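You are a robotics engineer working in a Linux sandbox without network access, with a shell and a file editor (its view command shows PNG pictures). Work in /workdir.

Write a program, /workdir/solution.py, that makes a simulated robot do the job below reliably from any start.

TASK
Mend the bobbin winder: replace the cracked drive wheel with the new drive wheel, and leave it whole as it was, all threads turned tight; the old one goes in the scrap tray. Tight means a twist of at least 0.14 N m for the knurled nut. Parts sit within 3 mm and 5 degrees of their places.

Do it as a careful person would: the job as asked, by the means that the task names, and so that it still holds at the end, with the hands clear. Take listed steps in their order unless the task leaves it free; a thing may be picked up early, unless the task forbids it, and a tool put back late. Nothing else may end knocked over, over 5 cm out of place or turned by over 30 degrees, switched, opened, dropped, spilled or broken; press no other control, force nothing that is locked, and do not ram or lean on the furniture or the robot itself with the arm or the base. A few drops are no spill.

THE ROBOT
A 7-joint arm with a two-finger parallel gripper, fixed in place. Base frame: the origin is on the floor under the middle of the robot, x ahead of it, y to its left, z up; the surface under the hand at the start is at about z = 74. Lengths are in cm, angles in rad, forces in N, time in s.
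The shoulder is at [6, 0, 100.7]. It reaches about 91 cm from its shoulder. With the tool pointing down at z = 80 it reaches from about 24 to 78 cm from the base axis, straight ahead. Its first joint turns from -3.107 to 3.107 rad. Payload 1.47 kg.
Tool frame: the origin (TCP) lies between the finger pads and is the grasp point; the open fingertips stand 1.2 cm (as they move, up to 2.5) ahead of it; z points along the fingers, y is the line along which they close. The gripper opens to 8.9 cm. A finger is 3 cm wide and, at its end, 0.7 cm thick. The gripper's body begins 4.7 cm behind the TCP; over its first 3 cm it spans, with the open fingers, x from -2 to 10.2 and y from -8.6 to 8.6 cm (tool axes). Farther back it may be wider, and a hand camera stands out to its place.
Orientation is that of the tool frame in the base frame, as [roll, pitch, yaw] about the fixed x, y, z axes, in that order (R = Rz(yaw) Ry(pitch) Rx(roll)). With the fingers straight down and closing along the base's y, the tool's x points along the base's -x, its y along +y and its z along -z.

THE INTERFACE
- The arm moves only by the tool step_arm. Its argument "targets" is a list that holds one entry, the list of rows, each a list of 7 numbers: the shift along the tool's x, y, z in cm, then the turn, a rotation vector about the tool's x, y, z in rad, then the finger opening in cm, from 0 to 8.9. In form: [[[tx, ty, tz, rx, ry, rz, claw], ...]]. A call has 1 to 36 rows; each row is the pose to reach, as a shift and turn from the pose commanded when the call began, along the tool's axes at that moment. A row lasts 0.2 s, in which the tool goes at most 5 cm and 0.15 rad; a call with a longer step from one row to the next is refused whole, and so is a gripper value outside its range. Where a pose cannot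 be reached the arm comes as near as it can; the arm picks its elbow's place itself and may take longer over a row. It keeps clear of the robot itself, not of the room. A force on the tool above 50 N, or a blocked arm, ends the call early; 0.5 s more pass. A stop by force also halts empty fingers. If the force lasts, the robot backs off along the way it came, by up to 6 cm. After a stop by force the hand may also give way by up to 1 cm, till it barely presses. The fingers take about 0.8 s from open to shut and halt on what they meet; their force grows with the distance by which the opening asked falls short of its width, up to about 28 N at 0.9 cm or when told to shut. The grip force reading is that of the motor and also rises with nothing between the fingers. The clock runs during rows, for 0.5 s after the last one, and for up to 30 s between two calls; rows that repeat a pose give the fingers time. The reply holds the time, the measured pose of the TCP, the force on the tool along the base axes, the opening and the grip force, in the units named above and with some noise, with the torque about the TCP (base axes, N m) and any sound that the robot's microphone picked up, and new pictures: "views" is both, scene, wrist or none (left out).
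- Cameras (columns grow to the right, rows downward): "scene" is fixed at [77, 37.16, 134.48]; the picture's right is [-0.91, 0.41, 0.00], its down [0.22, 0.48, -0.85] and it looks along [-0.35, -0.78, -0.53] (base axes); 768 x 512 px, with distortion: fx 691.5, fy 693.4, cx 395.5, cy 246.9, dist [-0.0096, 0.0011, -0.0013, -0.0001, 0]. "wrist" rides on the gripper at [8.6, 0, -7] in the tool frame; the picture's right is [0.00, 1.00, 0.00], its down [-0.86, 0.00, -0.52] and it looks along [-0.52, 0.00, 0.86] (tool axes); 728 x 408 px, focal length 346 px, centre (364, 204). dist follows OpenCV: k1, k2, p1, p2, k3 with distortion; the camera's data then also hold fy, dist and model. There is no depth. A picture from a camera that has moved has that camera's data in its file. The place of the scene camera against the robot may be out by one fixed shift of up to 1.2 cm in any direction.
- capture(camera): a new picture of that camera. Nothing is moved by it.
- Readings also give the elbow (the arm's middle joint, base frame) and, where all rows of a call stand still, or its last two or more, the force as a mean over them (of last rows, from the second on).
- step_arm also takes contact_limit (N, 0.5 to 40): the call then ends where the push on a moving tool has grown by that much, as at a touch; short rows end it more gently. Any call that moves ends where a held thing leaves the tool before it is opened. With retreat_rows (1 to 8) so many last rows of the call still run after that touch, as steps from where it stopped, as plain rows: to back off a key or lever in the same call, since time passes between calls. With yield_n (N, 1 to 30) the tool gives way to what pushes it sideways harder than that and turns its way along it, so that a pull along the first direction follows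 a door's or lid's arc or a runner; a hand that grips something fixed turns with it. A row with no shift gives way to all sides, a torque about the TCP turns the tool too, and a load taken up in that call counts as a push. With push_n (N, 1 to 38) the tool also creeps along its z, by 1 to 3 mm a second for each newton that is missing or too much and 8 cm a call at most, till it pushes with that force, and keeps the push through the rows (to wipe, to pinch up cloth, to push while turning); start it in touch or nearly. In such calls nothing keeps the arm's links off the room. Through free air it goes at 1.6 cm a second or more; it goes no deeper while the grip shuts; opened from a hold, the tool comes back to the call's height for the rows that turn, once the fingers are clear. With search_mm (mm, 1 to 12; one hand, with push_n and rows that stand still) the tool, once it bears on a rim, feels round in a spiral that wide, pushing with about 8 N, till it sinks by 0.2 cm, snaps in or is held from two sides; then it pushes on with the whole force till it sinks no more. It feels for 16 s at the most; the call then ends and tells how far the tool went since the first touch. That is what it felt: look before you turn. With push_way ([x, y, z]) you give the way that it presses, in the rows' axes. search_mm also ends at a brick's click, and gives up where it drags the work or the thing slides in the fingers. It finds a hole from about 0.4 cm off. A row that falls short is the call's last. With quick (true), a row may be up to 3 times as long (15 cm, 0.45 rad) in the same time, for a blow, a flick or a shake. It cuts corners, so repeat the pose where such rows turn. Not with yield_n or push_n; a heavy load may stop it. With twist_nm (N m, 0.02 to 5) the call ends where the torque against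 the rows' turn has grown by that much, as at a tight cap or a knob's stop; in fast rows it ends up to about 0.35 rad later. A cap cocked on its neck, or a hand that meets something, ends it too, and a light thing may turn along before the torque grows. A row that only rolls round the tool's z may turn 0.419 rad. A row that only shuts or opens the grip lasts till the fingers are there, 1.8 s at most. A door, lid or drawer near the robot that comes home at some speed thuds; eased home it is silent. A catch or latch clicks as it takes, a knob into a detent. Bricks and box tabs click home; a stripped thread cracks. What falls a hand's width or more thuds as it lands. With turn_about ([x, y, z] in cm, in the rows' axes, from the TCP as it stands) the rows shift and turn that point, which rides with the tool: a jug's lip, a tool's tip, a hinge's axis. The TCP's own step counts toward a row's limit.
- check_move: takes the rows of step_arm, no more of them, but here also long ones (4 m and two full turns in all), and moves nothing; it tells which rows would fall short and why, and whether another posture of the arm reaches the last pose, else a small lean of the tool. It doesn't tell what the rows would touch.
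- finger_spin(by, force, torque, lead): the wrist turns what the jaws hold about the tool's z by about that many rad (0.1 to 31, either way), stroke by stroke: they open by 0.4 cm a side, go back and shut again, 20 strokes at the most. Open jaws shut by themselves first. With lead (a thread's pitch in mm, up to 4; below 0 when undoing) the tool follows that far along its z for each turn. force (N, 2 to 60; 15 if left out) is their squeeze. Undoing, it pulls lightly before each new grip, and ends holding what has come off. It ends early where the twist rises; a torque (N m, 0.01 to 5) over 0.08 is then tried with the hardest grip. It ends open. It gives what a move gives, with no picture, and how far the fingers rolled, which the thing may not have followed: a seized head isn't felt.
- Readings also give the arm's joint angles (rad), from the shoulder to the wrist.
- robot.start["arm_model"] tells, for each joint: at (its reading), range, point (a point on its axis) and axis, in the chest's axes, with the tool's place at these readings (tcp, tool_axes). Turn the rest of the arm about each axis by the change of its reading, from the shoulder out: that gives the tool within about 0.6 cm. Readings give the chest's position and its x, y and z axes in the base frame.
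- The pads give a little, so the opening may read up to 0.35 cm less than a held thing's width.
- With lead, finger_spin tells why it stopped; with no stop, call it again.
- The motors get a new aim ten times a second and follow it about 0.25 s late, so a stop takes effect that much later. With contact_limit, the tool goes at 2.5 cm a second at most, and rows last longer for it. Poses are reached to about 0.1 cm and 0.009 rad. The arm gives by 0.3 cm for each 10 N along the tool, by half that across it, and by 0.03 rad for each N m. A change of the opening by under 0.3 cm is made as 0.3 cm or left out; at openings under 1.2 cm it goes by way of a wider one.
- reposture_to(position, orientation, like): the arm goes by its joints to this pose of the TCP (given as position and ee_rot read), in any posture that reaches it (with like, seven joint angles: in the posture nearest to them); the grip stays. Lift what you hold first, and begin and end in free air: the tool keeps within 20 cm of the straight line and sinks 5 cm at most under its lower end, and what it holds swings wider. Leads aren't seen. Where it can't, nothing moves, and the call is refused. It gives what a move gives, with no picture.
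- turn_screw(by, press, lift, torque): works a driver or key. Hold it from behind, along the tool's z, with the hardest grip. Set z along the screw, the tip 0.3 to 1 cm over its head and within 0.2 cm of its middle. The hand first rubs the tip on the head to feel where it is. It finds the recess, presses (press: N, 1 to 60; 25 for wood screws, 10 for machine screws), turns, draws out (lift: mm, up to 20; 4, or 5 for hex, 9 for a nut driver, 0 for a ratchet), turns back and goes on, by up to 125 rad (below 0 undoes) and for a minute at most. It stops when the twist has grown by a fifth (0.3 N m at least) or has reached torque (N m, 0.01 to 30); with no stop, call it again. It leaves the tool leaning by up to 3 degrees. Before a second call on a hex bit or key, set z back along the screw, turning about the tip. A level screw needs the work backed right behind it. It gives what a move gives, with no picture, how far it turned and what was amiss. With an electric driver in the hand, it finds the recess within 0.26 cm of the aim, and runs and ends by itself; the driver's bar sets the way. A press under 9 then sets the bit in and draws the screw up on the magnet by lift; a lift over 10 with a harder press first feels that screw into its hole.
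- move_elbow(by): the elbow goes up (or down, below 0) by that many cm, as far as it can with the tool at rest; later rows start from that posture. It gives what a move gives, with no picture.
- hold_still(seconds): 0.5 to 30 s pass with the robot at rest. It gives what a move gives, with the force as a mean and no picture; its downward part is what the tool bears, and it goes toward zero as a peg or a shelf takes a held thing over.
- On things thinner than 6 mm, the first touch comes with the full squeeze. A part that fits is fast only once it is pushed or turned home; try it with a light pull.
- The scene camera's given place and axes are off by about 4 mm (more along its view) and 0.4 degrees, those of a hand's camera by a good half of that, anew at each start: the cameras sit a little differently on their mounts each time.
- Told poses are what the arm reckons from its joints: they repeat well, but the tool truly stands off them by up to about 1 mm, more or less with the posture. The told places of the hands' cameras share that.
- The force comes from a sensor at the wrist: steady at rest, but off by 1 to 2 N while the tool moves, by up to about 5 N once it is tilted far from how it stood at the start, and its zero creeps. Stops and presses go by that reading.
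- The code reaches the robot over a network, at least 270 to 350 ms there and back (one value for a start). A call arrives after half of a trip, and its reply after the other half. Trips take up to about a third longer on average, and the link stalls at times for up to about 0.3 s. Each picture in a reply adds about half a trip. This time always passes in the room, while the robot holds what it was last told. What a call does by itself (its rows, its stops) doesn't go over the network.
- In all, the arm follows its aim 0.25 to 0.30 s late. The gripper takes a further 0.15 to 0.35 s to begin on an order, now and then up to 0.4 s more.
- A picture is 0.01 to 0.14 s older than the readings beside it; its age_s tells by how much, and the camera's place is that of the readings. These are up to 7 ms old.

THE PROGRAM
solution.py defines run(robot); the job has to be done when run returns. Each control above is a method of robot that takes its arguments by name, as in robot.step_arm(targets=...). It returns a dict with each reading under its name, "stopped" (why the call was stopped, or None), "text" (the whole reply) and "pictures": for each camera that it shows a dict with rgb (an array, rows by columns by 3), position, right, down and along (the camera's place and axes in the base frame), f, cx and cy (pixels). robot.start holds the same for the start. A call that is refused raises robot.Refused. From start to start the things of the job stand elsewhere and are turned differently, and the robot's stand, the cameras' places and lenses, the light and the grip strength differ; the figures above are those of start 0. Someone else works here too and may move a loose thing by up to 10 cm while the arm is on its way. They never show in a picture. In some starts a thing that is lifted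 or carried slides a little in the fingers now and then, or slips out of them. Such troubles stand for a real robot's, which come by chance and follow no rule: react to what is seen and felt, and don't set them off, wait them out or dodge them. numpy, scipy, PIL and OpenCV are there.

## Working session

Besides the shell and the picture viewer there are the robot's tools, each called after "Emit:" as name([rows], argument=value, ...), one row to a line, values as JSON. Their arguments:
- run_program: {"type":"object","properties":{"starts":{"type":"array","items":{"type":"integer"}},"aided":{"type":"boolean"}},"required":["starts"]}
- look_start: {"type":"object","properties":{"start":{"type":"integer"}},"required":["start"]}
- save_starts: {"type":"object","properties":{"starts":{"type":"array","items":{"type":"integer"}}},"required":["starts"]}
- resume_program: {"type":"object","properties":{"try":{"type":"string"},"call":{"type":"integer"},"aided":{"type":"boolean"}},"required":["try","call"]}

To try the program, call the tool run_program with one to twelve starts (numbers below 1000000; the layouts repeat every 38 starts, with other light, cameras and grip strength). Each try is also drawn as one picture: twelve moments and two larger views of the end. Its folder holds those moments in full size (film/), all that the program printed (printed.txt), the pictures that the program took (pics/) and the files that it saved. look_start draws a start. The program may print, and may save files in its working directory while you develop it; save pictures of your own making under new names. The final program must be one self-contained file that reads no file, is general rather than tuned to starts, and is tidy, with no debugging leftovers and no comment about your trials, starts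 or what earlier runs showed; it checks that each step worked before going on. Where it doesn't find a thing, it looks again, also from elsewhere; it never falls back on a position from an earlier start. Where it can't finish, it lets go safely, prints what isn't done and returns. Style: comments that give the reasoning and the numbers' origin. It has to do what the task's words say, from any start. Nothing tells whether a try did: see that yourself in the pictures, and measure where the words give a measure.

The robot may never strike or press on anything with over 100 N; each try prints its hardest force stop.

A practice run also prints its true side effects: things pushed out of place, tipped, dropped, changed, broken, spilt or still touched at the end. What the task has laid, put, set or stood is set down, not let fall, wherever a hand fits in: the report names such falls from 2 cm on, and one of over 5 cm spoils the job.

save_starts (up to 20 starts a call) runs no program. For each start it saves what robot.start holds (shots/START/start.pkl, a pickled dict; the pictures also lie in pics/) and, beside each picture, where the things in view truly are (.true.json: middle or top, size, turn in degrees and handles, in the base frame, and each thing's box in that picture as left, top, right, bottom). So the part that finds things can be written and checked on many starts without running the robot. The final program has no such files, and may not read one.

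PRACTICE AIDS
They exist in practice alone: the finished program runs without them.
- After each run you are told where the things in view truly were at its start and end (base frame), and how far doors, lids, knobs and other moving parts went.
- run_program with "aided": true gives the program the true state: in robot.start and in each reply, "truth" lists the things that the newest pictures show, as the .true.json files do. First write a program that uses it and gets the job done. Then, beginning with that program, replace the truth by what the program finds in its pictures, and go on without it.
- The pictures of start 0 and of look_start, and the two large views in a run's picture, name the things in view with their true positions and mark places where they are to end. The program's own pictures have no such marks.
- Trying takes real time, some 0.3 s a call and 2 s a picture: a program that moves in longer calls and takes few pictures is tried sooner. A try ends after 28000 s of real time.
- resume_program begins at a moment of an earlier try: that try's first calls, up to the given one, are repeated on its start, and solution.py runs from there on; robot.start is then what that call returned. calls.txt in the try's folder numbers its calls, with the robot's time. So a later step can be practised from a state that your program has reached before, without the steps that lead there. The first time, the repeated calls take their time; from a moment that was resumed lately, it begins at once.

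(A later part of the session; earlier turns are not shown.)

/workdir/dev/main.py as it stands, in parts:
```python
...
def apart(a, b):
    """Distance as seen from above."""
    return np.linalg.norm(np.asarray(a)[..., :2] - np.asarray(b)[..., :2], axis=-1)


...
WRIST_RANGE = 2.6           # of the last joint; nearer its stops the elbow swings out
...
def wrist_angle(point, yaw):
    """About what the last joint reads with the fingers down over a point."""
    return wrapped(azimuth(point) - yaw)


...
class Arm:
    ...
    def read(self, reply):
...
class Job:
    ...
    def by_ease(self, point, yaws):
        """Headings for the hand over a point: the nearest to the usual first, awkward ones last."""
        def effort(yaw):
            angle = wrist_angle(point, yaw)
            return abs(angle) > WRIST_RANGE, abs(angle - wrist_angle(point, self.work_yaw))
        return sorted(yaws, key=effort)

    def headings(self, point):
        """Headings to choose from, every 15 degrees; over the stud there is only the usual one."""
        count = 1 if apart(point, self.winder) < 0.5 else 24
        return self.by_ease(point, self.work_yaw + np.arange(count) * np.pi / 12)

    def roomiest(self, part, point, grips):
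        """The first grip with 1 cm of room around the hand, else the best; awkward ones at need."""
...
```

```bash
cd /workdir && sed -n 420,860p dev/main.py
```

```text
    score = cv2.filter2D(view.sample(image, pixels), -1, inner / inner.sum() - outer / outer.sum())
    score[~view.shows(pixels, 8) | (view.sample(view.leaflet(table), pixels) > 0)] = 0
    return peaks(grid, score, 15, 0.3 if part in NUTS else 0.15) - height * UP


def over_case(local):
    return np.all(abs(local[..., :2] - [CASE_MIDDLE, 0]) < np.divide(CASE_SIZE, 2), axis=-1)


def hidden_by_winder(view, point, winder):
    """Whether the camera sees the case, or one of the posts on it, where that point is."""
    line = unplace(np.linspace(point, view.eye, 150), winder)
    blocked = over_case(line) & (line[:, 2] < CASE_TOP - SEAT)
    for x, y, top, radius in POSTS.values():
        blocked |= (apart(line, [x, y]) < radius + 0.6) & (line[:, 2] < top)
    return blocked.any()


def sightings_of(part, view, winder, block):
    """The places where the picture shows a part resting on the table or on one of the things."""
    table = winder[2] - SEAT

    def can_lie(point, support):
        if support >= SEAT:
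            return apart(point, winder) < 1.0
        if support == BLOCK_TOP and (block is None or apart(point, block) > BLOCK_RADIUS):
            return False
        # In shadow, the spindle and the cone look much like the nut.
        return (over_case(unplace(point[:3], winder)) == (support == CASE_TOP)
                and not hidden_by_winder(view, point[:3] + part.height * UP, winder))

    # On the stud, the nut rests on its top or thread; a wheel may catch on the spindle.
    supports = [0, CASE_TOP] + ([BLOCK_TOP] if part in NUTS else [PEG_SEAT, SEAT, SEAT + 1.2])
    if part is NUT:
        supports += [SEAT + OLD.height, SEAT + STUD]
    # With a heading to choose as well, chance fits come out better.
    headings, sure = (np.arange(12) * np.pi / 12, SURE + 0.1) if part is TOPPLED else ([0], SURE)
    for support in supports:
        points = [p for p in candidates(view, part, table + support, table) if can_lie(p, support)]
        for point in points[:3 if part in NUTS else 8]:
            seen = best_of(measure(view, part.shape, np.r_[point, h], 0.9, leeway=0.05) for h in headings)
            if seen.quality > sure and has_colours_of(part, view, seen.pose) and can_lie(seen.pose, support):
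                yield seen


# ---------------------------------------------------------------------- moving

SHOULDER = np.array([6.0, 0.0, 100.7])
# From the arm's model: with the fingers down the wrist's centre is 7.6 nearer than the
# TCP and 24.7 above it. It gets 64.9 from the shoulder at most; 0.4 is kept in hand.
WRIST_IN, WRIST_UP, STRETCH = 7.6, 24.7, 64.5
WRIST_RANGE = 2.6           # of the last joint; nearer its stops the elbow swings out
PAD_HALF_WIDTH = 1.5
PLAY = 1.2                  # how much wider than a part the fingers open to pass it

# Held 0.7 off the pads' middle, the nut stands out of their lower corner when the hand
# leans. A cylinder of its shape falls over from 52 degrees on, and back up from 38.
TIPPING_SHIFT, TIPPING_LEAN = 0.7, np.radians(64)

# The hand's heading, the TCP's shift from the part along that, and the width held.
Grip = namedtuple('Grip', 'yaw shift width')


def tip_reach(opening):
    """How far the fingertips stand ahead of the TCP: they swing on 5.5 cm links."""
    return np.sqrt(5.5 ** 2 - (opening / 2 - 0.9) ** 2) - 3.0


def grip_height(part):
    """The TCP over a part's underside such that the shut fingertips stay 0.3 above that."""
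    return tip_reach(part.width) + 0.3


def azimuth(point):
    return np.arctan2(*(point[:2] - SHOULDER[:2])[::-1])


def drawn_in(point):
    """The point, brought as near as it must be for the fingers to hang straight down there."""
    reach = np.sqrt(STRETCH ** 2 - (point[2] + WRIST_UP - SHOULDER[2]) ** 2) + WRIST_IN
    return point - max(apart(point, SHOULDER) - reach, 0) * level(azimuth(point))


def within_reach(point):
    """The same, but by lowering the point as long as that gains anything."""
    rise = np.sqrt(max(STRETCH ** 2 - (apart(point, SHOULDER) - WRIST_IN) ** 2, 9.0 ** 2))
    return drawn_in(np.r_[point[:2], min(point[2], SHOULDER[2] + rise - WRIST_UP)])


def wrist_angle(point, yaw):
    """About what the last joint reads with the fingers down over a point."""
    return wrapped(azimuth(point) - yaw)


def tool_axes(yaw, lean):
    """Fingers down and the camera's side (x) at a heading; a lean lifts that side."""
    upright = np.column_stack([level(yaw), -level(yaw + np.pi / 2), -UP])
    return upright @ Rotation.from_rotvec([0, lean, 0]).as_matrix()


def gap_to(obstacles, pose, boxes):
    """Least gap between top points and boxes (x from, x to, |y| from, |y| to, underside)."""
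    x, y, z = unplace(obstacles, pose).T
    gaps = [np.maximum.reduce([x0 - x, x - x1, y0 - abs(y), abs(y) - y1])[z > underside]
            for x0, x1, y0, y1, underside in boxes]
    return np.concatenate(gaps).min(initial=99)


def clearance(obstacles, tcp, yaw, opening):
    """Room for the hand, lowered to `tcp`: its fingertips, fingers, links and body."""
    half = opening / 2
    return gap_to(obstacles, np.r_[tcp, yaw],
                  [(-PAD_HALF_WIDTH, PAD_HALF_WIDTH, half - 0.8, half + 0.7, -2.35),
                   (-PAD_HALF_WIDTH, PAD_HALF_WIDTH, 0, half + 1.5, -0.5),
                   (-2, 2, 0, half + 3.5, 1.5), (-2, 10.2, 0, 8.6, 4.2)])


def sight_gap(obstacles, point, yaw):
    """Room for the camera's slanting line of sight to a part, from just above it."""
    return gap_to(obstacles, np.r_[point[:3], yaw], [(0, 2.8, 0, 1.2, 2.2), (0, 4.4, 0, 1.2, 4.0)])


class Arm:
    """Moves in base-frame terms. Rows count from the commanded pose, so that is tracked."""

    def __init__(self, robot):
        self.robot, self.opening, self.lean = robot, 8.9, 0.0
        self.held, self.grip = None, None
        self.read(robot.start)
        self.rebase()

    def read(self, reply):
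        self.reply, self.joints = reply, reply['joint angles']
        self.at = np.array(reply['position'], float)
        self.axes = Rotation.from_euler('xyz', reply['ee_rot']).as_matrix()
        self.width = reply['grip_width']
        if self.held and self.width < 0.9:  # thinner than any part, whichever way it is held
            name, self.held = self.held.name, None
            self.rebase()
            raise Setback(f'the {name} slipped out of the fingers')
        return reply['stopped'] or ''

    def send(self, control, **arguments):
        """Run one of the robot's controls. Gives the reason why it stopped, if it did."""
        try:
            return self.read(control(**arguments))
        except self.robot.Refused as refusal:
            raise Balked(f'a move was refused ({refusal})') from None

    def call(self, control, **arguments):
        """The same for routines after which the robot holds the pose that it is in."""
        stopped = self.send(control, **arguments)
        self.rebase()
        return stopped

    def rebase(self):
        self.aim, self.aim_axes = self.at.copy(), self.axes.copy()

    @property
    def yaw(self):
        return np.arctan2(self.aim_axes[1, 0], self.aim_axes[0, 0])

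    def held_pose(self):
        """Where the held part is if it has not slid."""
        return np.r_[self.at - self.grip.shift * level(self.yaw) - grip_height(self.held) * UP, self.yaw]

    def fingers(self):
        """Corners of the two fingers, which widen toward their knuckles."""
        half, tip = self.width / 2, tip_reach(self.width)
        outline = [(0, 0), (0.7, 0), (1.5, 3.3), (3.2, 5.5), (0, 6.5)]
        corners = np.array([[x, half + out, tip - back] for out, back in outline
                            for x in (-PAD_HALF_WIDTH, PAD_HALF_WIDTH)])
        return [self.at + (corners * [1, side, 1]) @ self.axes.T for side in (1, -1)]

    def rows(self, shift, turn, count, **limits):
        rows = [[*map(float, np.r_[shift, turn] * (k + 1) / count), float(self.opening)]
                for k in range(count)]
        return self.send(self.robot.step_arm, targets=[rows], **limits)

    def turn(self, yaw):
        """Roll to a heading, the way round that keeps the last joint within its stops."""
        short = wrapped(self.yaw - yaw)
        ends_at = self.joints[6] + short
        angle = short + 2 * np.pi * np.round((wrist_angle(self.at, yaw) - ends_at) / (2 * np.pi))
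        if abs(angle) < 0.3:                # so little is left to the next move
            return
        if self.rows(np.zeros(3), angle * UP, int(np.ceil(abs(angle) / 0.35))):
            self.rebase()
            raise Balked('the hand met something as it turned')
        self.aim_axes = self.aim_axes @ Rotation.from_rotvec(angle * UP).as_matrix()

    def move(self, target, yaw=None, step=3.0, touch=None):
        """Go straight to a point. With `touch` (N), stop on contact and say whether that came."""
        axes = tool_axes(self.yaw if yaw is None else yaw, self.lean)
        limits = {'contact_limit': touch} if touch else {}
        # After a search the commanded pose may lie off the measured one: hence a second go.
        for tolerance in (0.4, 1.0):
            way, turn = target - self.aim, Rotation.from_matrix(self.aim_axes.T @ axes).as_rotvec()
            count = np.ceil(max(np.linalg.norm(way) / step, np.linalg.norm(turn) / 0.12))
            stopped = self.rows(self.aim_axes.T @ way, turn, int(np.clip(count, 1, 36)), **limits)
            if touch and 'as much as was asked' in stopped:
                # The commanded pose stays on the line of the rows.
                share = np.clip((self.at - self.aim) @ way / max(way @ way, 1e-9), 0, 1)
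                self.aim = self.aim + share * way
                self.aim_axes = self.aim_axes @ Rotation.from_rotvec(share * turn).as_matrix()
                return True
            if not stopped and np.linalg.norm(self.at - target) < tolerance:
                self.aim, self.aim_axes = np.array(target, float), axes
                return False
            self.rebase()
            if stopped:
                break
        raise Balked(stopped or 'the place is out of reach')

    def to_height(self, z, **how):
        return self.move(np.r_[self.aim[:2], z], **how)

    def lean_by(self, angle):
        self.lean = angle
        self.move(self.aim)

    def settle(self, target, yaw):
        """Go to a point and take out what the arm misses it by (it has 0.1 cm of play)."""
        for _ in range(3):
            self.move(target, yaw)
            askew = Rotation.from_matrix(self.axes.T @ self.aim_axes).magnitude()
            if np.linalg.norm(self.at - target) < 0.08 and askew < 0.008:
                return
            self.rebase()
        self.move(target, yaw)

    def jaws(self, opening):
        self.opening = opening
        if opening > 0:
            self.held = None
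        self.rows(np.zeros(3), np.zeros(3), 2)

    def feel_in(self):
        """Press with 10 N and circle by up to 4 mm until the held part sinks."""
        self.call(self.robot.step_arm, targets=[[[0.0] * 7] * 4], push_n=10, search_mm=4)

    def spin(self, way, torque):
        """Turn the nut by up to 20 strokes, following its thread. Gives the stop and the rise."""
        self.held = None
        stopped = self.call(self.robot.finger_spin, by=31.0 * way, force=15, torque=torque,
                            lead=10 * PITCH * way)
        self.opening = self.width
        return stopped, -PITCH * self.reply.get('fingers rolled', 0) / (2 * np.pi)


# --------------------------------------------------------------------- the job

class Job:
    def __init__(self, robot):
        self.robot, self.arm = robot, Arm(robot)
        self.table = 74.0                   # as told; corrected by touching the winder
        self.mount = np.zeros(6)            # the wrist camera's error
        self.view = None                    # its latest picture
        self.winder = self.tray = self.block = None
        self.leaflet = np.empty((0, 3))
        self.bare_spots = []
        self.last_seen = {}                 # poses of the parts that are not in the hand
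        self.nut_top = None                 # the nut's height when tight, by touch

    def retry(self, step):
        """Run a step until it gets through without a setback."""
        for _ in range(TRIES):
            try:
                return step()
            except Setback as setback:
                print(f'Setback: {setback}.')
                reason = str(setback)
                self.free_hand()
            if self.arm.held:
                break
        raise Unfinished(reason)

    # ---- getting about

    def look(self):
        picture = self.robot.capture(camera='wrist')['pictures']['wrist']
        self.view = View(picture, self.mount, self.arm.fingers())
        return self.view

    @property
    def work_yaw(self):
        """The fingers close across the winder, clear of the spindle."""
        heading = self.winder[3]
        return heading if abs(wrist_angle(self.winder, heading)) < WRIST_RANGE else heading + np.pi

    def rise(self, height=TRAVEL):
        """Go up to at least that height over the table, and hang the fingers straight."""
        arm = self.arm
        if arm.lean:
            with suppress(Balked):          # the leaning hand may have stretched the arm
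                arm.to_height(max(arm.aim[2], self.table + 9))
            arm.lean_by(0.0)
        top = within_reach(np.r_[arm.aim[:2], self.table + height])
        if top[2] > arm.aim[2] + 0.2:
            arm.move(top)

    def safe_height(self, point):
        """How high the hand must be, however it is turned, to pass the things on its way to a point."""
        obstacles = self.obstacles()
        gap = apart(obstacles[:, None], np.linspace(self.arm.aim, point[:3], 30)).min(axis=1)
        # Undersides of the fingers with a part, of their links and of the body, less 1.5 to spare.
        underside = np.select([gap < 5, gap < 8, gap < 15], [-4.2, 0.0, 2.7], np.inf)
        return min((obstacles[:, 2] - underside).max() - self.table, TRAVEL)

    def travel(self, point, yaw, height=TRAVEL):
        """Go to a height over a point, passing above everything but the leaflet."""
        arm = self.arm
        goal = within_reach(np.r_[point[:2], self.table + height])
        self.rise(max(height, self.safe_height(point)))
        # The camera swings out as the hand turns: do that at the end farther from the
        # leaflet. But travelling with the last joint at its stop would twist the whole arm.
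        here, there = (apart(self.leaflet, p).min(initial=99) for p in (arm.aim, goal))
        if here >= there or abs(arm.joints[6]) > WRIST_RANGE + 0.2:
            arm.turn(yaw)
        if abs(arm.joints[2]) > 0.6:        # the upper arm has rolled and let the elbow down
            arm.call(self.robot.move_elbow, by=10.0)
        arm.move(within_reach(np.r_[goal[:2], max(arm.aim[2], goal[2])]))
        arm.turn(yaw)
        if arm.aim[2] > goal[2] + 0.01 or abs(wrapped(arm.yaw - yaw)) > 1e-3:
            arm.move(goal, yaw)

    def overview(self, point):
        """Look at the surroundings of a point from high up, from the robot's side."""
        arm, yaw = self.arm, azimuth(point) - 2.5
        # The camera looks back at a slant, so the hand stands 14 cm off the point.
        goal = drawn_in(np.r_[point[:2], self.table + OVERVIEW] + 14 * level(yaw))
        self.rise()
        if not arm.held:
            arm.opening = 8.9               # the fingers hide least when wide open
        arm.move(drawn_in(np.r_[arm.aim[:2], goal[2]]))
        # Going by the joints also brings the elbow up, wherever it was.
        like = [azimuth(goal), 0, 0, 1.6, 0, 1.4, wrist_angle(goal, yaw)]
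        with suppress(Balked):              # then the view from here has to do
            arm.call(self.robot.reposture_to, position=goal.tolist(),
                     orientation=[np.pi, 0.0, float(wrapped(yaw))], like=[float(q) for q in like])
        return self.look()

    def wider_views(self, point):
        """Overviews of a point, then all round the winder: things roll, and hide behind one another."""
        yield self.overview(point)
        for turn in (np.pi, np.pi / 2, -np.pi / 2, 0):
            yield self.overview(self.winder[:3] + 18 * level(azimuth(self.winder) + turn))

    def obstacles(self, but=None, leaflet=True):
        """Top points of all that the hand has to keep off."""
        found = [place(rectangle(CASE_MIDDLE, CASE_SIZE, CASE_TOP - SEAT), self.winder)]
        found += [place(circle(*post), self.winder) for post in POSTS.values()]
        if leaflet:
            found.append(self.leaflet)
        if self.tray is not None:
            found.append(place(rectangle(0, TRAY_SIZE, TRAY_RIM), self.tray))
        if self.block is not None:
            found.append(circle(*self.block[:2], self.table + BLOCK_TOP, BLOCK_RADIUS))
        found += [circle(*at[:2], at[2] + part.height, part.width / 2)
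                  for part, at in self.last_seen.items() if part is not but]
        return np.vstack(found)

    def accessible(self, point):
        """Whether a point is about in reach, and neither on the leaflet nor behind it."""
        lane = [(-0.7, 0.7, 0, 0.7, 0), (-40, -3, 0, 8.6, 0)]      # the spot, and the hand's way there
        return (apart(point, SHOULDER) < STRETCH + WRIST_IN + 2
                and gap_to(self.leaflet, np.r_[point[:3], azimuth(point)], lane) > 0)

    def by_ease(self, point, yaws):
        """Headings for the hand over a point: the nearest to the usual first, awkward ones last."""
        def effort(yaw):
            angle = wrist_angle(point, yaw)
            return abs(angle) > WRIST_RANGE, abs(angle - wrist_angle(point, self.work_yaw))
        return sorted(yaws, key=effort)

    def headings(self, point):
        """Headings to choose from, every 15 degrees; over the stud there is only the usual one."""
        count = 1 if apart(point, self.winder) < 0.5 else 24
        return self.by_ease(point, self.work_yaw + np.arange(count) * np.pi / 12)

    def roomiest(self, part, point, grips):
        """The first grip with 1 cm of room around the hand, else the best; awkward ones at need."""
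        obstacles = self.obstacles(but=part)

        def room(grip):
            tcp = point[:3] + grip.shift * level(grip.yaw) + grip_height(part) * UP
            enough = 1.0 if abs(wrist_angle(tcp, grip.yaw)) < WRIST_RANGE else 0.3
            return min(clearance(obstacles, tcp, grip.yaw, grip.width + PLAY), enough)
        return max(grips, key=room)

    def clear_view(self, part, point, yaws):
        """The first heading from which nothing hides the part, else the best."""
        obstacles = self.obstacles(but=part, leaflet=False)
        above = point[:3] + (TRAVEL - SEAT) * UP
        return max(yaws, key=lambda yaw: (clearance(self.leaflet, above, yaw, 8.9) > 0,
                                          min(sight_gap(obstacles, point, yaw), 0.0)))

    # ---- finding things

    def find_winder(self):
        """Find the winder from high up: where the fixed camera shows it, else all around."""
        hints = [case_in(View(self.robot.capture(camera='scene')['pictures']['scene']), self.table)]
        if self.winder is not None:
            hints.append(self.winder)
        ahead = azimuth(self.arm.at)
        hints += [SHOULDER + 52 * level(ahead + turn) for turn in (0, 0.6, 1.2, -0.6, -1.2)]
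        for case in hints:
            for _ in range(2):              # the second look is centred on what the first showed
                if case is not None:
                    view = self.overview(case)
                    case = case_in(view, self.table)
                if case is not None and self.take_stock(view, case):
                    return view
        raise Unfinished('the winder is not to be seen')

    def take_stock(self, view, case):
        """Find which end of the case the stud is on, and note what stands around."""
        ends = [np.r_[case[:2] - CASE_MIDDLE * level(heading)[:2], self.table + SEAT, heading]
                for heading in (case[3], case[3] + np.pi)]
        seen = best_of(measure(view, shape, end, 2.0, leeway=0.05)
                       for end in ends for shape in (COMPLETE, WITH_WHEEL, BARE))
        if seen.quality < SURE:
            return False
        self.winder = np.r_[seen.pose[:2], self.table + SEAT, seen.pose[3]]
        # The table that the leaflet covers or hides counts as taken, to any height.
        rows, columns = np.nonzero(view.leaflet(self.table)[::5, ::5])
        self.leaflet = view.on_plane(5.0 * np.c_[columns, rows], self.table) + 50 * UP
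        tray, _ = tray_in(view, self.table)
        self.tray = self.tray if tray is None else tray

        def bare(point):
            pixels = view.project(np.vstack([circle(*point, radius) for radius in (1.5, 3, 5)]))
            return view.shows(pixels).all() and view.sample(view.wood, pixels).mean() > 0.95

        # The arm reaches 24 to 78 cm from its base; keep well inside that.
        around = np.vstack([circle(*self.winder[:2], 0, radius, 36) for radius in (12, 15, 18, 22)])
        self.bare_spots = [point for point in around
                           if 42 < apart(point, [0, 0]) < 68 and bare(point + self.table * UP)]
        return True

    def sight_winder(self, *shapes):
```

```bash
cd /workdir && sed -n 860,1300p dev/main.py; cat dev/mk.sh; cat dev/wrap.py; cat dev/x_dropnut.py
```

```text
    def sight_winder(self, *shapes):
        """Measure the stud, with what should be on it, from just above: the winder is loose."""
        for _ in range(3):
            self.travel(self.winder, self.work_yaw)
            view = self.look()
            seen = best_of(measure(view, shape, self.winder, 1.2) for shape in shapes)
            if seen.quality > SURE:
                shift = apart(seen.pose, self.winder)
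                self.winder = fit_pose([seen.edges], seen.pose, self.table + SEAT, 0.02)
                if shift < 0.6:
                    return view
            else:
                self.find_winder()
        raise Setback('the stud does not look as it should')

    def calibrate(self):
        """Learn how the wrist camera really sits, and the exact height of the winder."""
        self.sight_winder(COMPLETE)
        edge_sets, way = [], np.sign(wrist_angle(self.winder, self.work_yaw))
        for quarter in (0, 1, 2):
            self.travel(self.winder, self.work_yaw + way * quarter * np.pi / 2, TRAVEL - 1)
            seen = measure(self.look(), COMPLETE, self.winder, 1.2)
            if seen.quality < SURE - 0.1:   # from the side, more of the rims lie in shadow
                raise Setback('the nut is not to be made out')
            edge_sets.append(seen.edges)
        self.nut_top = self.feel_nut_top()
        if self.nut_top is None:
            raise Setback('the nut is not there to touch')
        self.winder[2] = self.nut_top - NUT.height - OLD.height
        self.winder, self.mount = fit_mount(edge_sets, self.winder)
        self.table = self.winder[2] - SEAT

    def feel_nut_top(self):
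        """Touch the nut from above with nearly shut fingers. Gives None if it is not there."""
        arm, opening = self.arm, 1.2
        expected = self.winder[2] + OLD.height + NUT.height + tip_reach(opening)
        self.travel(self.winder, self.work_yaw, TRAVEL - 1)
        arm.jaws(opening)
        touched = arm.to_height(expected - 1.2, step=0.1, touch=3)    # 0.6 short of the wheel
        top = arm.at[2] - tip_reach(opening)
        arm.to_height(arm.aim[2] + 1.5)
        return top if touched else None

    def spot(self, view, *kinds):
        """Note and name the part that the picture shows most clearly, of those given."""
        found, best = None, None
        for part in kinds:
            seen = best_of(seen for seen in sightings_of(part, view, self.winder, self.block)
                           if self.accessible(seen.pose))
            if seen and (best is None or seen.quality > best.quality):
                found, best = part, seen
            if best and best.quality > 0.85:
                break
        if found:
            self.forget(*kinds)
            self.last_seen[found] = best.pose
        return found

    def forget(self, *parts):
        for part in parts:
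            self.last_seen.pop(part, None)

    def find(self, *kinds):
        """Look for a part where it was last, then farther afield, and make sure from close by."""
        last = next((part for part in kinds if part in self.last_seen), None)
        middle = self.last_seen.get(last, self.winder)

        def leads():
            yield last
            for view in self.wider_views(middle):
                case = case_in(view, self.table)
                if case is not None and apart(case, place([CASE_MIDDLE, 0, 0], self.winder)) > 2:
                    self.take_stock(view, case)     # the winder itself may have been moved
                yield self.spot(view, *kinds)

        for part in filter(None, leads()):
            pose = self.last_seen[part]
            self.travel(pose, self.clear_view(part, pose, self.headings(pose)), TRAVEL + 1)
            self.arm.jaws(8.9)
            part = self.spot(self.look(), *kinds)
            if part:
                return part
        raise Unfinished(f'the {kinds[0].name} is not to be seen')

    def on_stud(self, part):
        return part in self.last_seen and apart(self.last_seen[part], self.winder) < 0.5

    def in_tray(self, part):
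        """Whether the part just found lies within the tray's outline in that picture."""
        view, (x, y) = self.view, self.last_seen[part][:2]
        pixels = view.project(np.array([[x, y, self.table + TRAY_FLOOR]]))
        outlines = (outline for outline, _, _ in view.patches(view.crimson, self.table, 30))
        return view.sample(view.filled(outlines), pixels)[0] > 0

    def hover_over_tray(self):
        """Stand over the tray's middle, with the hand turned so that it fits in."""
        for _ in range(4):
            if self.tray is not None:
                grips = [Grip(yaw, 0, OLD.width) for yaw in self.headings(self.tray)]
                self.travel(self.tray, self.roomiest(OLD, self.tray, grips).yaw, TRAVEL + 3)
                self.tray, whole = tray_in(self.look(), self.table)
                if whole and apart(self.tray, self.arm.aim) < 2.5:
                    return
            if self.tray is None:
                trays = (tray_in(view, self.table)[0] for view in self.wider_views(self.winder))
                self.tray = next((tray for tray in trays if tray is not None), None)
        raise Unfinished('the scrap tray is not to be seen')

    # ---- handling parts

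    def grips_for(self, part, tipping):
        """Ways to take a part where it lies, the best first. Shifted ones fit next to a wall."""
        pose = self.last_seen[part]
        shifts = (TIPPING_SHIFT, 0, -TIPPING_SHIFT) if tipping else (0,) if self.on_stud(part) else (0, 0.8, -0.8)
        if part is not TOPPLED:
            return [Grip(yaw, shift, part.width) for shift in shifts for yaw in self.headings(pose)]
        # Across its wall if that can be, with the camera at its closed end. Else any way
        # that fits, to fetch it into the open: it turns into line as the fingers shut.
        return ([Grip(pose[3] + turn, shift, NUT.width) for turn in (0, np.pi) for shift in shifts]
                + [Grip(yaw, shift, DIAGONAL) for shift in (0, 0.9, -0.9) for yaw in self.headings(pose)])

    def locate(self, part, yaw, opening):
        """Measure a part from two heights, the second as low as the hand has room."""
        arm, pose = self.arm, self.last_seen[part]
        self.travel(pose, yaw)
        arm.jaws(opening)
        first = measure(self.look(), part.shape, pose, 2.0, leeway=1.0)
        if first.quality < SURE:
            raise Setback(f'the {part.name} is not where it was')
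        low, obstacles = first.pose[:3] + (grip_height(part) + 3.2) * UP, self.obstacles(but=part)
        while low[2] < arm.aim[2] - 1 and clearance(obstacles, low, yaw, opening) < 0.2:
            low = low + UP
        if arm.move(low, yaw, touch=5):
            raise Setback(f'something is in the way of the {part.name}')
        second = measure(self.look(), part.shape, first.pose, 0.5)
        if second.quality < SURE:
            raise Setback(f'the {part.name} is not where it was')
        pose = fit_pose([first.edges, second.edges], second.pose, second.pose[2], 1.0)
        pose[2] = max(pose[2], self.table)
        if part is TOPPLED:                 # from down here, the end on the camera's side shows
            pose[3] += np.pi * (np.cos(pose[3] - yaw) < 0)
            pose[3] += np.pi * shows_hole(self.view, part, pose)
        self.last_seen[part] = pose

    def pick(self, part, tipping=False):
        """Take a part by its sides and lift it."""
        arm, pose = self.arm, self.last_seen[part]
        grip = self.roomiest(part, pose, self.grips_for(part, tipping))
        self.locate(part, self.clear_view(part, pose, [grip.yaw] + self.headings(pose)), grip.width + PLAY)
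        pose = self.last_seen[part]
        if part is TOPPLED:                 # its heading now points to its closed end
            grip = self.roomiest(part, pose, self.grips_for(part, tipping))
        tcp = pose[:3] + grip.shift * level(grip.yaw) + grip_height(part) * UP
        room = clearance(self.obstacles(but=part, leaflet=False), tcp, grip.yaw, grip.width + PLAY)
        if room < -0.3 and not self.on_stud(part):
            raise Setback(f'the fingers have no room around the {part.name}')
        if abs(wrapped(arm.yaw - grip.yaw)) > 0.3:
            self.travel(tcp, grip.yaw)
        if arm.opening != grip.width + PLAY:
            arm.jaws(grip.width + PLAY)
        arm.settle(np.r_[tcp[:2], max(arm.aim[2] - 1, tcp[2] + 2.2)], grip.yaw)
        if arm.to_height(tcp[2], step=0.4, touch=5):
            raise Setback(f'the fingers met something at the {part.name}')
        self.take_hold(part, grip)

    def take_hold(self, part, grip):
        arm = self.arm
        arm.jaws(0)
        narrowest = NUT.height if grip.width == DIAGONAL else grip.width
        if not narrowest - 0.4 < arm.width < grip.width + 0.4:
            raise Setback(f'the fingers missed the {part.name}')
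        arm.held, arm.grip = part, grip
        self.forget(part)
        # Slowly at first: the part may have to slide off a stud or peg.
        arm.to_height(arm.aim[2] + 2.8, step=0.4)

    def in_hand(self, view=None):
        """Where the held part is now, by sight: it may have slid in the fingers."""
        arm, part = self.arm, self.arm.held
        ways = np.array([level(arm.yaw), UP])
        seen = measure(view or self.look(), part.shape, arm.held_pose(), 1.2, ways=ways)
        if seen.quality < SURE:
            raise Setback(f'the {part.name} sits askew in the fingers')
        return seen.pose[:3]

    def set_down(self, support):
        """Lower the held part until it bears on something at about that height; let go."""
        arm, part = self.arm, self.arm.held
        rest = support + grip_height(part)
        touched = arm.to_height(rest + 1.5, touch=4) or arm.to_height(rest - 0.8, step=0.15, touch=3)
        if not touched or arm.at[2] > rest + 1.6:
            self.bare_spots = [point for point in self.bare_spots if apart(point, arm.at) > 5]
            raise Setback(f'the {part.name} found no place to stand')
        self.last_seen[part] = np.r_[arm.at[:2], support, arm.yaw]
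        arm.jaws(arm.grip.width + 0.9)
        self.rise()

    def best_spot(self, yaws_at, length):
        """A bare spot nearby and a heading there, with a clear lane of that length behind the hand."""
        arm, obstacles = self.arm, self.obstacles()

        def merit(spot, yaw):
            lane = np.linspace(spot, spot - length * level(yaw), 5)
            room = min(apart(obstacles[:, None], lane).min(), 11 if length else 8)
            turn = abs(wrist_angle(spot, yaw) - wrist_angle(arm.aim, arm.yaw))
            # In cm of room: what is carried and turned least is safest, and so is what stays
            # near the winder, away from the table's edge, and off the leaflet.
            return (room - 0.1 * apart(spot, arm.aim) - turn - 0.15 * apart(spot, self.winder)
                    + 0.2 * apart(self.leaflet, spot).min(initial=25))
        options = [(spot + self.table * UP, yaw) for spot in self.bare_spots for yaw in yaws_at(spot)
                   if apart(spot - length * level(yaw), SHOULDER) < STRETCH - 2]
        if not options:
            raise Unfinished('there is no free place on the table')
        return max(options, key=lambda option: merit(*option))

    def park(self, heading=None):
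        """Put the held part on a free patch of table, with the hand at about that heading."""
        arm = self.arm
        heading = arm.yaw if heading is None else heading
        spot, _ = self.best_spot(lambda spot: [heading], 0)
        yaws = sorted(self.headings(spot), key=lambda yaw: abs(wrapped(yaw - heading)))
        grips = [arm.grip._replace(yaw=yaw) for yaw in yaws]
        self.travel(spot, self.roomiest(arm.held, spot, grips).yaw, LOW)
        self.set_down(self.table)

    def tip_over(self):
        """Set the held nut down leaning so far that it falls on by a quarter turn in all."""
        # The hand leans across the arm's plane, where the elbow stays high. It then lies
        # low over a lane that runs 25 cm back from the spot, with the wrist at its end.
        turns = np.array([-1.95, -1.55, -1.15, 1.15, 1.55, 1.95])
        self.travel(*self.best_spot(lambda spot: azimuth(spot) + turns, 25), LOW)
        self.arm.lean_by(TIPPING_LEAN)
        self.set_down(self.table)

    def free_hand(self):
        """Put down whatever is held, and rise clear."""
        arm = self.arm
        for last_try in (False, False, True):
            try:
                if arm.held and last_try:   # onto whatever is below
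                    arm.to_height(self.table + grip_height(arm.held) - 0.8, step=0.3, touch=3)
                elif arm.held:
                    self.park()
                if arm.opening == 0:
                    arm.jaws(min(max(arm.width + 0.9, 3.4), 8.9))
                return self.rise()
            except (Setback, Unfinished) as trouble:
                print(f'While clearing the hand: {trouble}.')

    # ---- the nut

    def straddle_nut(self, underside):
        """Stand with open fingers on either side of the nut, exactly on the stud's axis."""
        arm, tcp = self.arm, np.r_[self.winder[:2], underside + grip_height(NUT)]
        arm.jaws(NUT.width + PLAY)
        arm.turn(self.work_yaw)
        if arm.aim[2] > tcp[2] + 1:
            arm.settle(tcp + 2.2 * UP, self.work_yaw)
            if arm.move(tcp, step=0.4, touch=5):
                raise Setback('the fingers met something at the nut')
        arm.settle(tcp, self.work_yaw)

    def spin_nut(self, way, torque):
        """One spell of turning the nut on (1) or off (-1). Gives the reason why it stopped."""
        underside = self.last_seen[NUT][2]
        self.straddle_nut(underside)
        stopped, rise = self.arm.spin(way, torque)
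        if 'shut on nothing' in stopped:
            self.forget(NUT)
            raise Setback('the nut is gone from the stud')
        self.note_nut_at(underside + rise)
        return stopped

    def note_nut_at(self, underside):
        z = np.clip(underside, self.winder[2] + OLD.height, self.winder[2] + STUD)
        self.last_seen[NUT] = np.r_[self.winder[:2], z, 0]

    def unscrew_nut(self):
        """Spin the nut off its stud and end up holding it. Its six turns take three spells."""
        self.sight_winder(COMPLETE, WITH_WHEEL)
        for torque in (0.6, 0.6, 0.6, 1.2, 1.2, 1.2):
            if 'come off' in self.spin_nut(-1, torque):
                return self.take_hold(NUT, Grip(self.arm.yaw, 0, NUT.width))
        raise Setback('the nut does not come off')

    def fetch_nut(self):
        """End up holding the nut with its hole down, wherever and however it lies."""
        arm = self.arm
        for _ in range(8):                  # out of a corner, turned round, and two quarter turns
            part = NUT if self.on_stud(NUT) else self.find(*NUTS)
            if self.on_stud(NUT):           # it may have caught the thread, so never just pull
                return self.unscrew_nut()
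            if part is NUT:
                return self.pick(NUT)
            self.pick(part, tipping=True)
            if arm.grip[1:] != (TIPPING_SHIFT, NUT.width):
                self.park()
            elif part is TOPPLED and shows_hole(self.look(), part, arm.held_pose()):
                # Tipping lifts the camera's side, which has to be the closed end.
                self.park(self.work_yaw + np.pi)
            else:
                self.tip_over()
        raise Setback('the nut will not stand on its open end')

    def line_up(self, shape):
        """Bring the held part to 0.8 over the stud, which should look like `shape`."""
        arm = self.arm
        at = self.in_hand(self.sight_winder(shape))
        # The arm has 0.1 cm of play, so each round settles for a little less.
        for tolerance in (0.05, 0.07, 0.1, 0.12, 0.15):
            arm.move(arm.aim + self.winder[:3] + (STUD + 0.8) * UP - at)
            at = self.in_hand()
            if apart(at, self.winder) < tolerance:
                return at
        raise Setback(f'the {arm.held.name} does not line up with the stud')

    # ---- the steps

    def survey(self):
        if self.spot(self.find_winder(), NEW):
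            self.block = self.last_seen[NEW]
        self.calibrate()
        self.last_seen[OLD] = self.winder.copy()
        self.note_nut_at(self.nut_top - NUT.height)
        if not self.bare_spots:
            raise Setback('there is no free place to put the nut')

    def remove_nut(self):
        """Take the nut off and leave it on the table, out of the way."""
        for _ in range(3):
            if not self.on_stud(NUT):
                part = self.find(*NUTS)
                if self.last_seen[part][2] < self.table + 0.6 and not self.in_tray(part):
                    return
            self.fetch_nut()
            self.park()
        raise Setback('the nut does not stay on the table')

    def scrap_old_wheel(self):
        """Lift the cracked wheel off the stud and lay it in the tray."""
        for _ in range(3):
            self.find(OLD)
            if self.in_tray(OLD):
                return
            self.pick(OLD)
            self.hover_over_tray()
            self.arm.move(np.r_[self.tray[:2], self.arm.aim[2]])
            self.set_down(self.table + TRAY_FLOOR)
        raise Setback('the cracked wheel does not stay in the tray')

    def fit_new_wheel(self):
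        """Slide the new wheel down the stud, onto the collar."""
        arm = self.arm
        for _ in range(3):
            self.find(NEW)
            if self.on_stud(NEW) and self.last_seen[NEW][2] < self.winder[2] + 0.3:
                return
            self.pick(NEW)
            at = self.line_up(BARE)
            arm.to_height(arm.aim[2] + self.winder[2] - at[2] - 0.5, step=0.12, touch=6)
            # The fit is close, and the tyre only just passes the spindle: it often catches.
            searches = 0
            while self.in_hand()[2] > self.winder[2] + 0.25:
                if searches == 3:
                    raise Setback('the new wheel does not go down on the stud')
                arm.feel_in()
                searches += 1
            self.last_seen[NEW] = self.winder.copy()
            arm.jaws(NEW.width + PLAY)
        raise Setback('the new wheel does not stay seated')

    def fit_nut(self):
        """Set the nut on the stud, spin it tight, and feel that it is down as far as it was."""
        arm = self.arm
        self.fetch_nut()                    # off the stud again, if an attempt has failed there
        at = self.line_up(WITH_WHEEL)
        if not arm.to_height(arm.aim[2] + self.winder[2] + NEW.height - at[2], step=0.1, touch=4):
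            raise Setback('the nut did not meet the stud')
        at = self.in_hand()
        if apart(at, self.winder) > 0.25:
            raise Setback('the nut slid off the end of the stud')
        self.note_nut_at(at[2])
        # Three spells take it down. The last try asks for less, in case the pads slip early.
        tight = any('rose to the torque' in self.spin_nut(1, torque) for torque in [TIGHT] * 5 + [0.19])
        top = self.feel_nut_top()
        if top is None:
            self.forget(NUT)
            raise Setback('the nut is gone from the stud')
        self.note_nut_at(top - NUT.height)
        if top > self.nut_top + 0.15:
            raise Setback('the nut is not down on the wheel')
        if not tight:
            raise Setback('the nut does not come tight')


def run(robot):
    job = Job(robot)
    steps = [('finding the winder', job.survey), ('taking the nut off', job.remove_nut),
             ('scrapping the cracked wheel', job.scrap_old_wheel),
             ('fitting the new wheel', job.fit_new_wheel), ('tightening the nut', job.fit_nut)]
    outcome = 'The new wheel is on, the nut is tight and the cracked wheel is in the scrap tray.'
    for index, (_, step) in enumerate(steps):
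        try:
            job.retry(step)
        except Unfinished as reason:
            outcome = f'Stopped, as {reason}. Not done: ' + ', '.join(name for name, _ in steps[index:]) + '.'
            break
    job.free_hand()
    with suppress(Balked):
        job.rise(TRAVEL + 8)
    print(outcome)
#!/bin/bash
cd /workdir; cat dev/main.py dev/wrap.py $1 > solution.py; python -m pyflakes dev/main.py 2>/dev/null; python -c "import solution"


# ---- dev wrapper (never part of the final file)
import functools as _ft, pickle as _pk, traceback as _tb
np.set_printoptions(precision=2, suppress=True, linewidth=200)
_S = dict(t=0, truth={}, calls=0, pics=0, depth=0)
def _log(*a): open('log.txt', 'a').write(f"{_S['calls']:3d} {_S['t']:6.1f} " + '  ' * _S['depth'] + ' '.join(map(str, a)).replace('\n', ' ') + '\n')
def _f(x):
    if isinstance(x, Part): return 'toppled' if x is TOPPLED else 'upended' if x is UPENDED else x.name.split()[0]
    if isinstance(x, Sighting): return f'{x.pose} q{x.quality:.2f}'
    if isinstance(x, View): return 'view'
    if isinstance(x, Grip): return f'grip({np.degrees(x.yaw):.0f},{x.shift},{x.width})'
    if isinstance(x, (Standing, Lying)): return {BARE: 'BARE', WITH_WHEEL: 'WITH_WHEEL', COMPLETE: 'COMPLETE', NUT_SHAPE: 'nut', WHEEL_SHAPE: 'wheel'}.get(x, 'shape')
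    if isinstance(x, (float, np.floating)): return f'{x:.2f}'
    if isinstance(x, tuple): return '(' + ', '.join(map(_f, x)) + ')'
    if callable(x): return x.__name__
    return str(x)[:90]
class _R:
    def __init__(s, r): s._r = r; s.start = r.start; s.Refused = r.Refused
    def __getattr__(s, n):
        f = getattr(s._r, n)
        def g(**k):
            rep = f(**k); _S['calls'] += 1; _S['t'] = rep.get('time', _S['t'])
            for x in rep.get('truth') or []:
                if 'centre' in x:
                    o = _S['truth'].get(x['name']); _S['truth'][x['name']] = x
                    if o and x['name'] in ('scrap tray', 'peg block', 'bobbin winder', 'leaflet') and np.linalg.norm(np.subtract(o['centre'], x['centre'])) > .25: _log('MOVED', x['name'], o['centre'], x['centre'])
            if 'elbow' in rep: open('joints.txt', 'a').write(f"{_S['calls']} {n} {rep['position']} yaw {np.degrees(rep['ee_rot'][2]) % 360:.0f} J {np.array(rep['joint angles'])} elbow {rep['elbow']}\n")
            if n == 'capture':
                _S['pics'] += 1; j = _S.get('job')
                if j: _pk.dump(dict(cam=k['camera'], at=j.arm.at, axes=j.arm.axes, w=j.arm.width, mount=j.mount, winder=j.winder, truth=dict(_S['truth'])), open(f"meta_{_S['calls']:03d}.pkl", 'wb'))
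            elif n != 'step_arm' or rep['stopped'] or 'reach' in rep['text'] or 'sound' in rep['text'] or 'heard' in rep['text']:
                ex = [l for l in rep['text'].split('\n') if l and not l.startswith(('time', 'position', 'ee_rot', 'contact_force', 'ft_torque', 'grip_width', 'finger_force', 'joint', 'elbow', 'chest', 'mean', 'stopped', 'strokes'))]
                _log('>', n, rep['position'], 'w', rep['grip_width'], 'F', rep['contact_force'], 'Tz', rep['ft_torque'][2], (rep['stopped'] or '')[:110].replace('the force on the tool changed', 'touch'), *ex)
            return rep
        return g
def _trace(owner, name, skip=1, enter=False):
    f = getattr(owner, name) if owner else globals()[name]
    @_ft.wraps(f)
    def g(*a, **k):
        if enter: _log(name, *map(_f, a[skip:])); _S['depth'] += 1
        try: r = f(*a, **k)
        finally:
            if enter: _S['depth'] -= 1
        if r is not None and not isinstance(r, View) and not (name == 'measure' and _S.get('quiet')): _log(name, *([] if enter else map(_f, a[skip:skip + 1])), '=', _f(r), *_truth(name, a))
        return r
    if owner: setattr(owner, name, g)
    else: globals()[name] = g
def _truth(name, a):
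    p = a[1] if name in ('find', 'locate') else _S['job'].arm.held if name == 'in_hand' else None
    x = p and _S['truth'].get(p.name)
    return ('  true', np.array(x['centre']) - p.height / 2 * UP, 'tilt', x['tilt']) if x else ()
_pi = sightings_of
def sightings_of(*a):
    _S['quiet'] = True
    try: r = list(_pi(*a))
    finally: _S['quiet'] = False
    _log('sightings', _f(a[0]), *[_f(x) + ('' if _S['job'].accessible(x.pose) else ' INACCESSIBLE') for x in r], *_truth('find', (0, a[0]))); return r
for _n in ('measure',): _trace(None, _n)
for _n in ('case_in', 'tray_in', 'fit_mount'): _trace(None, _n, 9)
for _n in ('in_hand', 'feel_nut_top', 'roomiest', 'clear_view'): _trace(Job, _n, 9)
for _n in ('retry', 'find', 'pick', 'park', 'set_down', 'line_up', 'overview', 'free_hand', 'hover_over_tray', 'sight_winder', 'tip_over', 'unscrew_nut', 'fetch_nut', 'locate'): _trace(Job, _n, 1, True)
_init = Job.__init__
def _i(s, r): _init(s, r); _S['job'] = s
Job.__init__ = _i
_print = print
def print(*a): _log('PRINT', *a); _print(f"[{_S['calls']}]", *a)
_run = run
def run(robot):
    try: _run(_R(robot))
    except Exception: _log(_tb.format_exc()); raise

# dev test: let the nut fall on purpose somewhere along both of its ways
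import random as _rnd
_tr = Job.travel
def travel(self, point, yaw, height=TRAVEL):
    arm = self.arm
    key = 'back' if apart(point, self.winder if self.winder is not None else 9 * UP) < 0.5 else 'out'
    if arm.held is NUT and not _S.get(key):
        _S[key] = True
        r = _rnd.Random(str(self.winder) + key)
        share = min(max(r.uniform(-0.15, 1.15), 0), 1)
        self.rise(); arm.move(within_reach(np.r_[arm.aim[:2] + share * (point[:2] - arm.aim[:2]), self.table + TRAVEL]))
        _log('DROP', arm.held.name, share, arm.at)
        arm.opening = 2.9; arm.rows(np.array([r.uniform(-2, 2), r.uniform(-2, 2), 0]), np.array([0, r.uniform(-.2, .2), 0]), 3)
        arm.opening = 0; arm.rows(np.zeros(3), np.zeros(3), 2)
    return _tr(self, point, yaw, height)
Job.travel = travel
```

```bash
cd /workdir && cp dev/main.py dev/main_v5.py && python - <<'E'
s=open('dev/main.py').read()
old=s[s.index("    def by_ease(self"):s.index("    def roomiest(self")]
new='''    def headings(self, point):
        """Headings for the hand over a point, every 15 degrees: the usual one first, awkward ones last."""
        def effort(yaw):
            angle = wrist_angle(point, yaw)
            return abs(angle) > WRIST_RANGE, abs(angle - wrist_angle(point, self.work_yaw))
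        count = 1 if apart(point, self.winder) < 0.5 else 24    # over the stud there is no choice
        return sorted(self.work_yaw + np.arange(count) * np.pi / 12, key=effort)

'''
s=s.replace(old,new)
open('dev/main.py','w').write(s)
E
grep -n by_ease dev/main.py; dev/mk.sh dev/x_dropnut.py && echo ok
```

```text
ok
```

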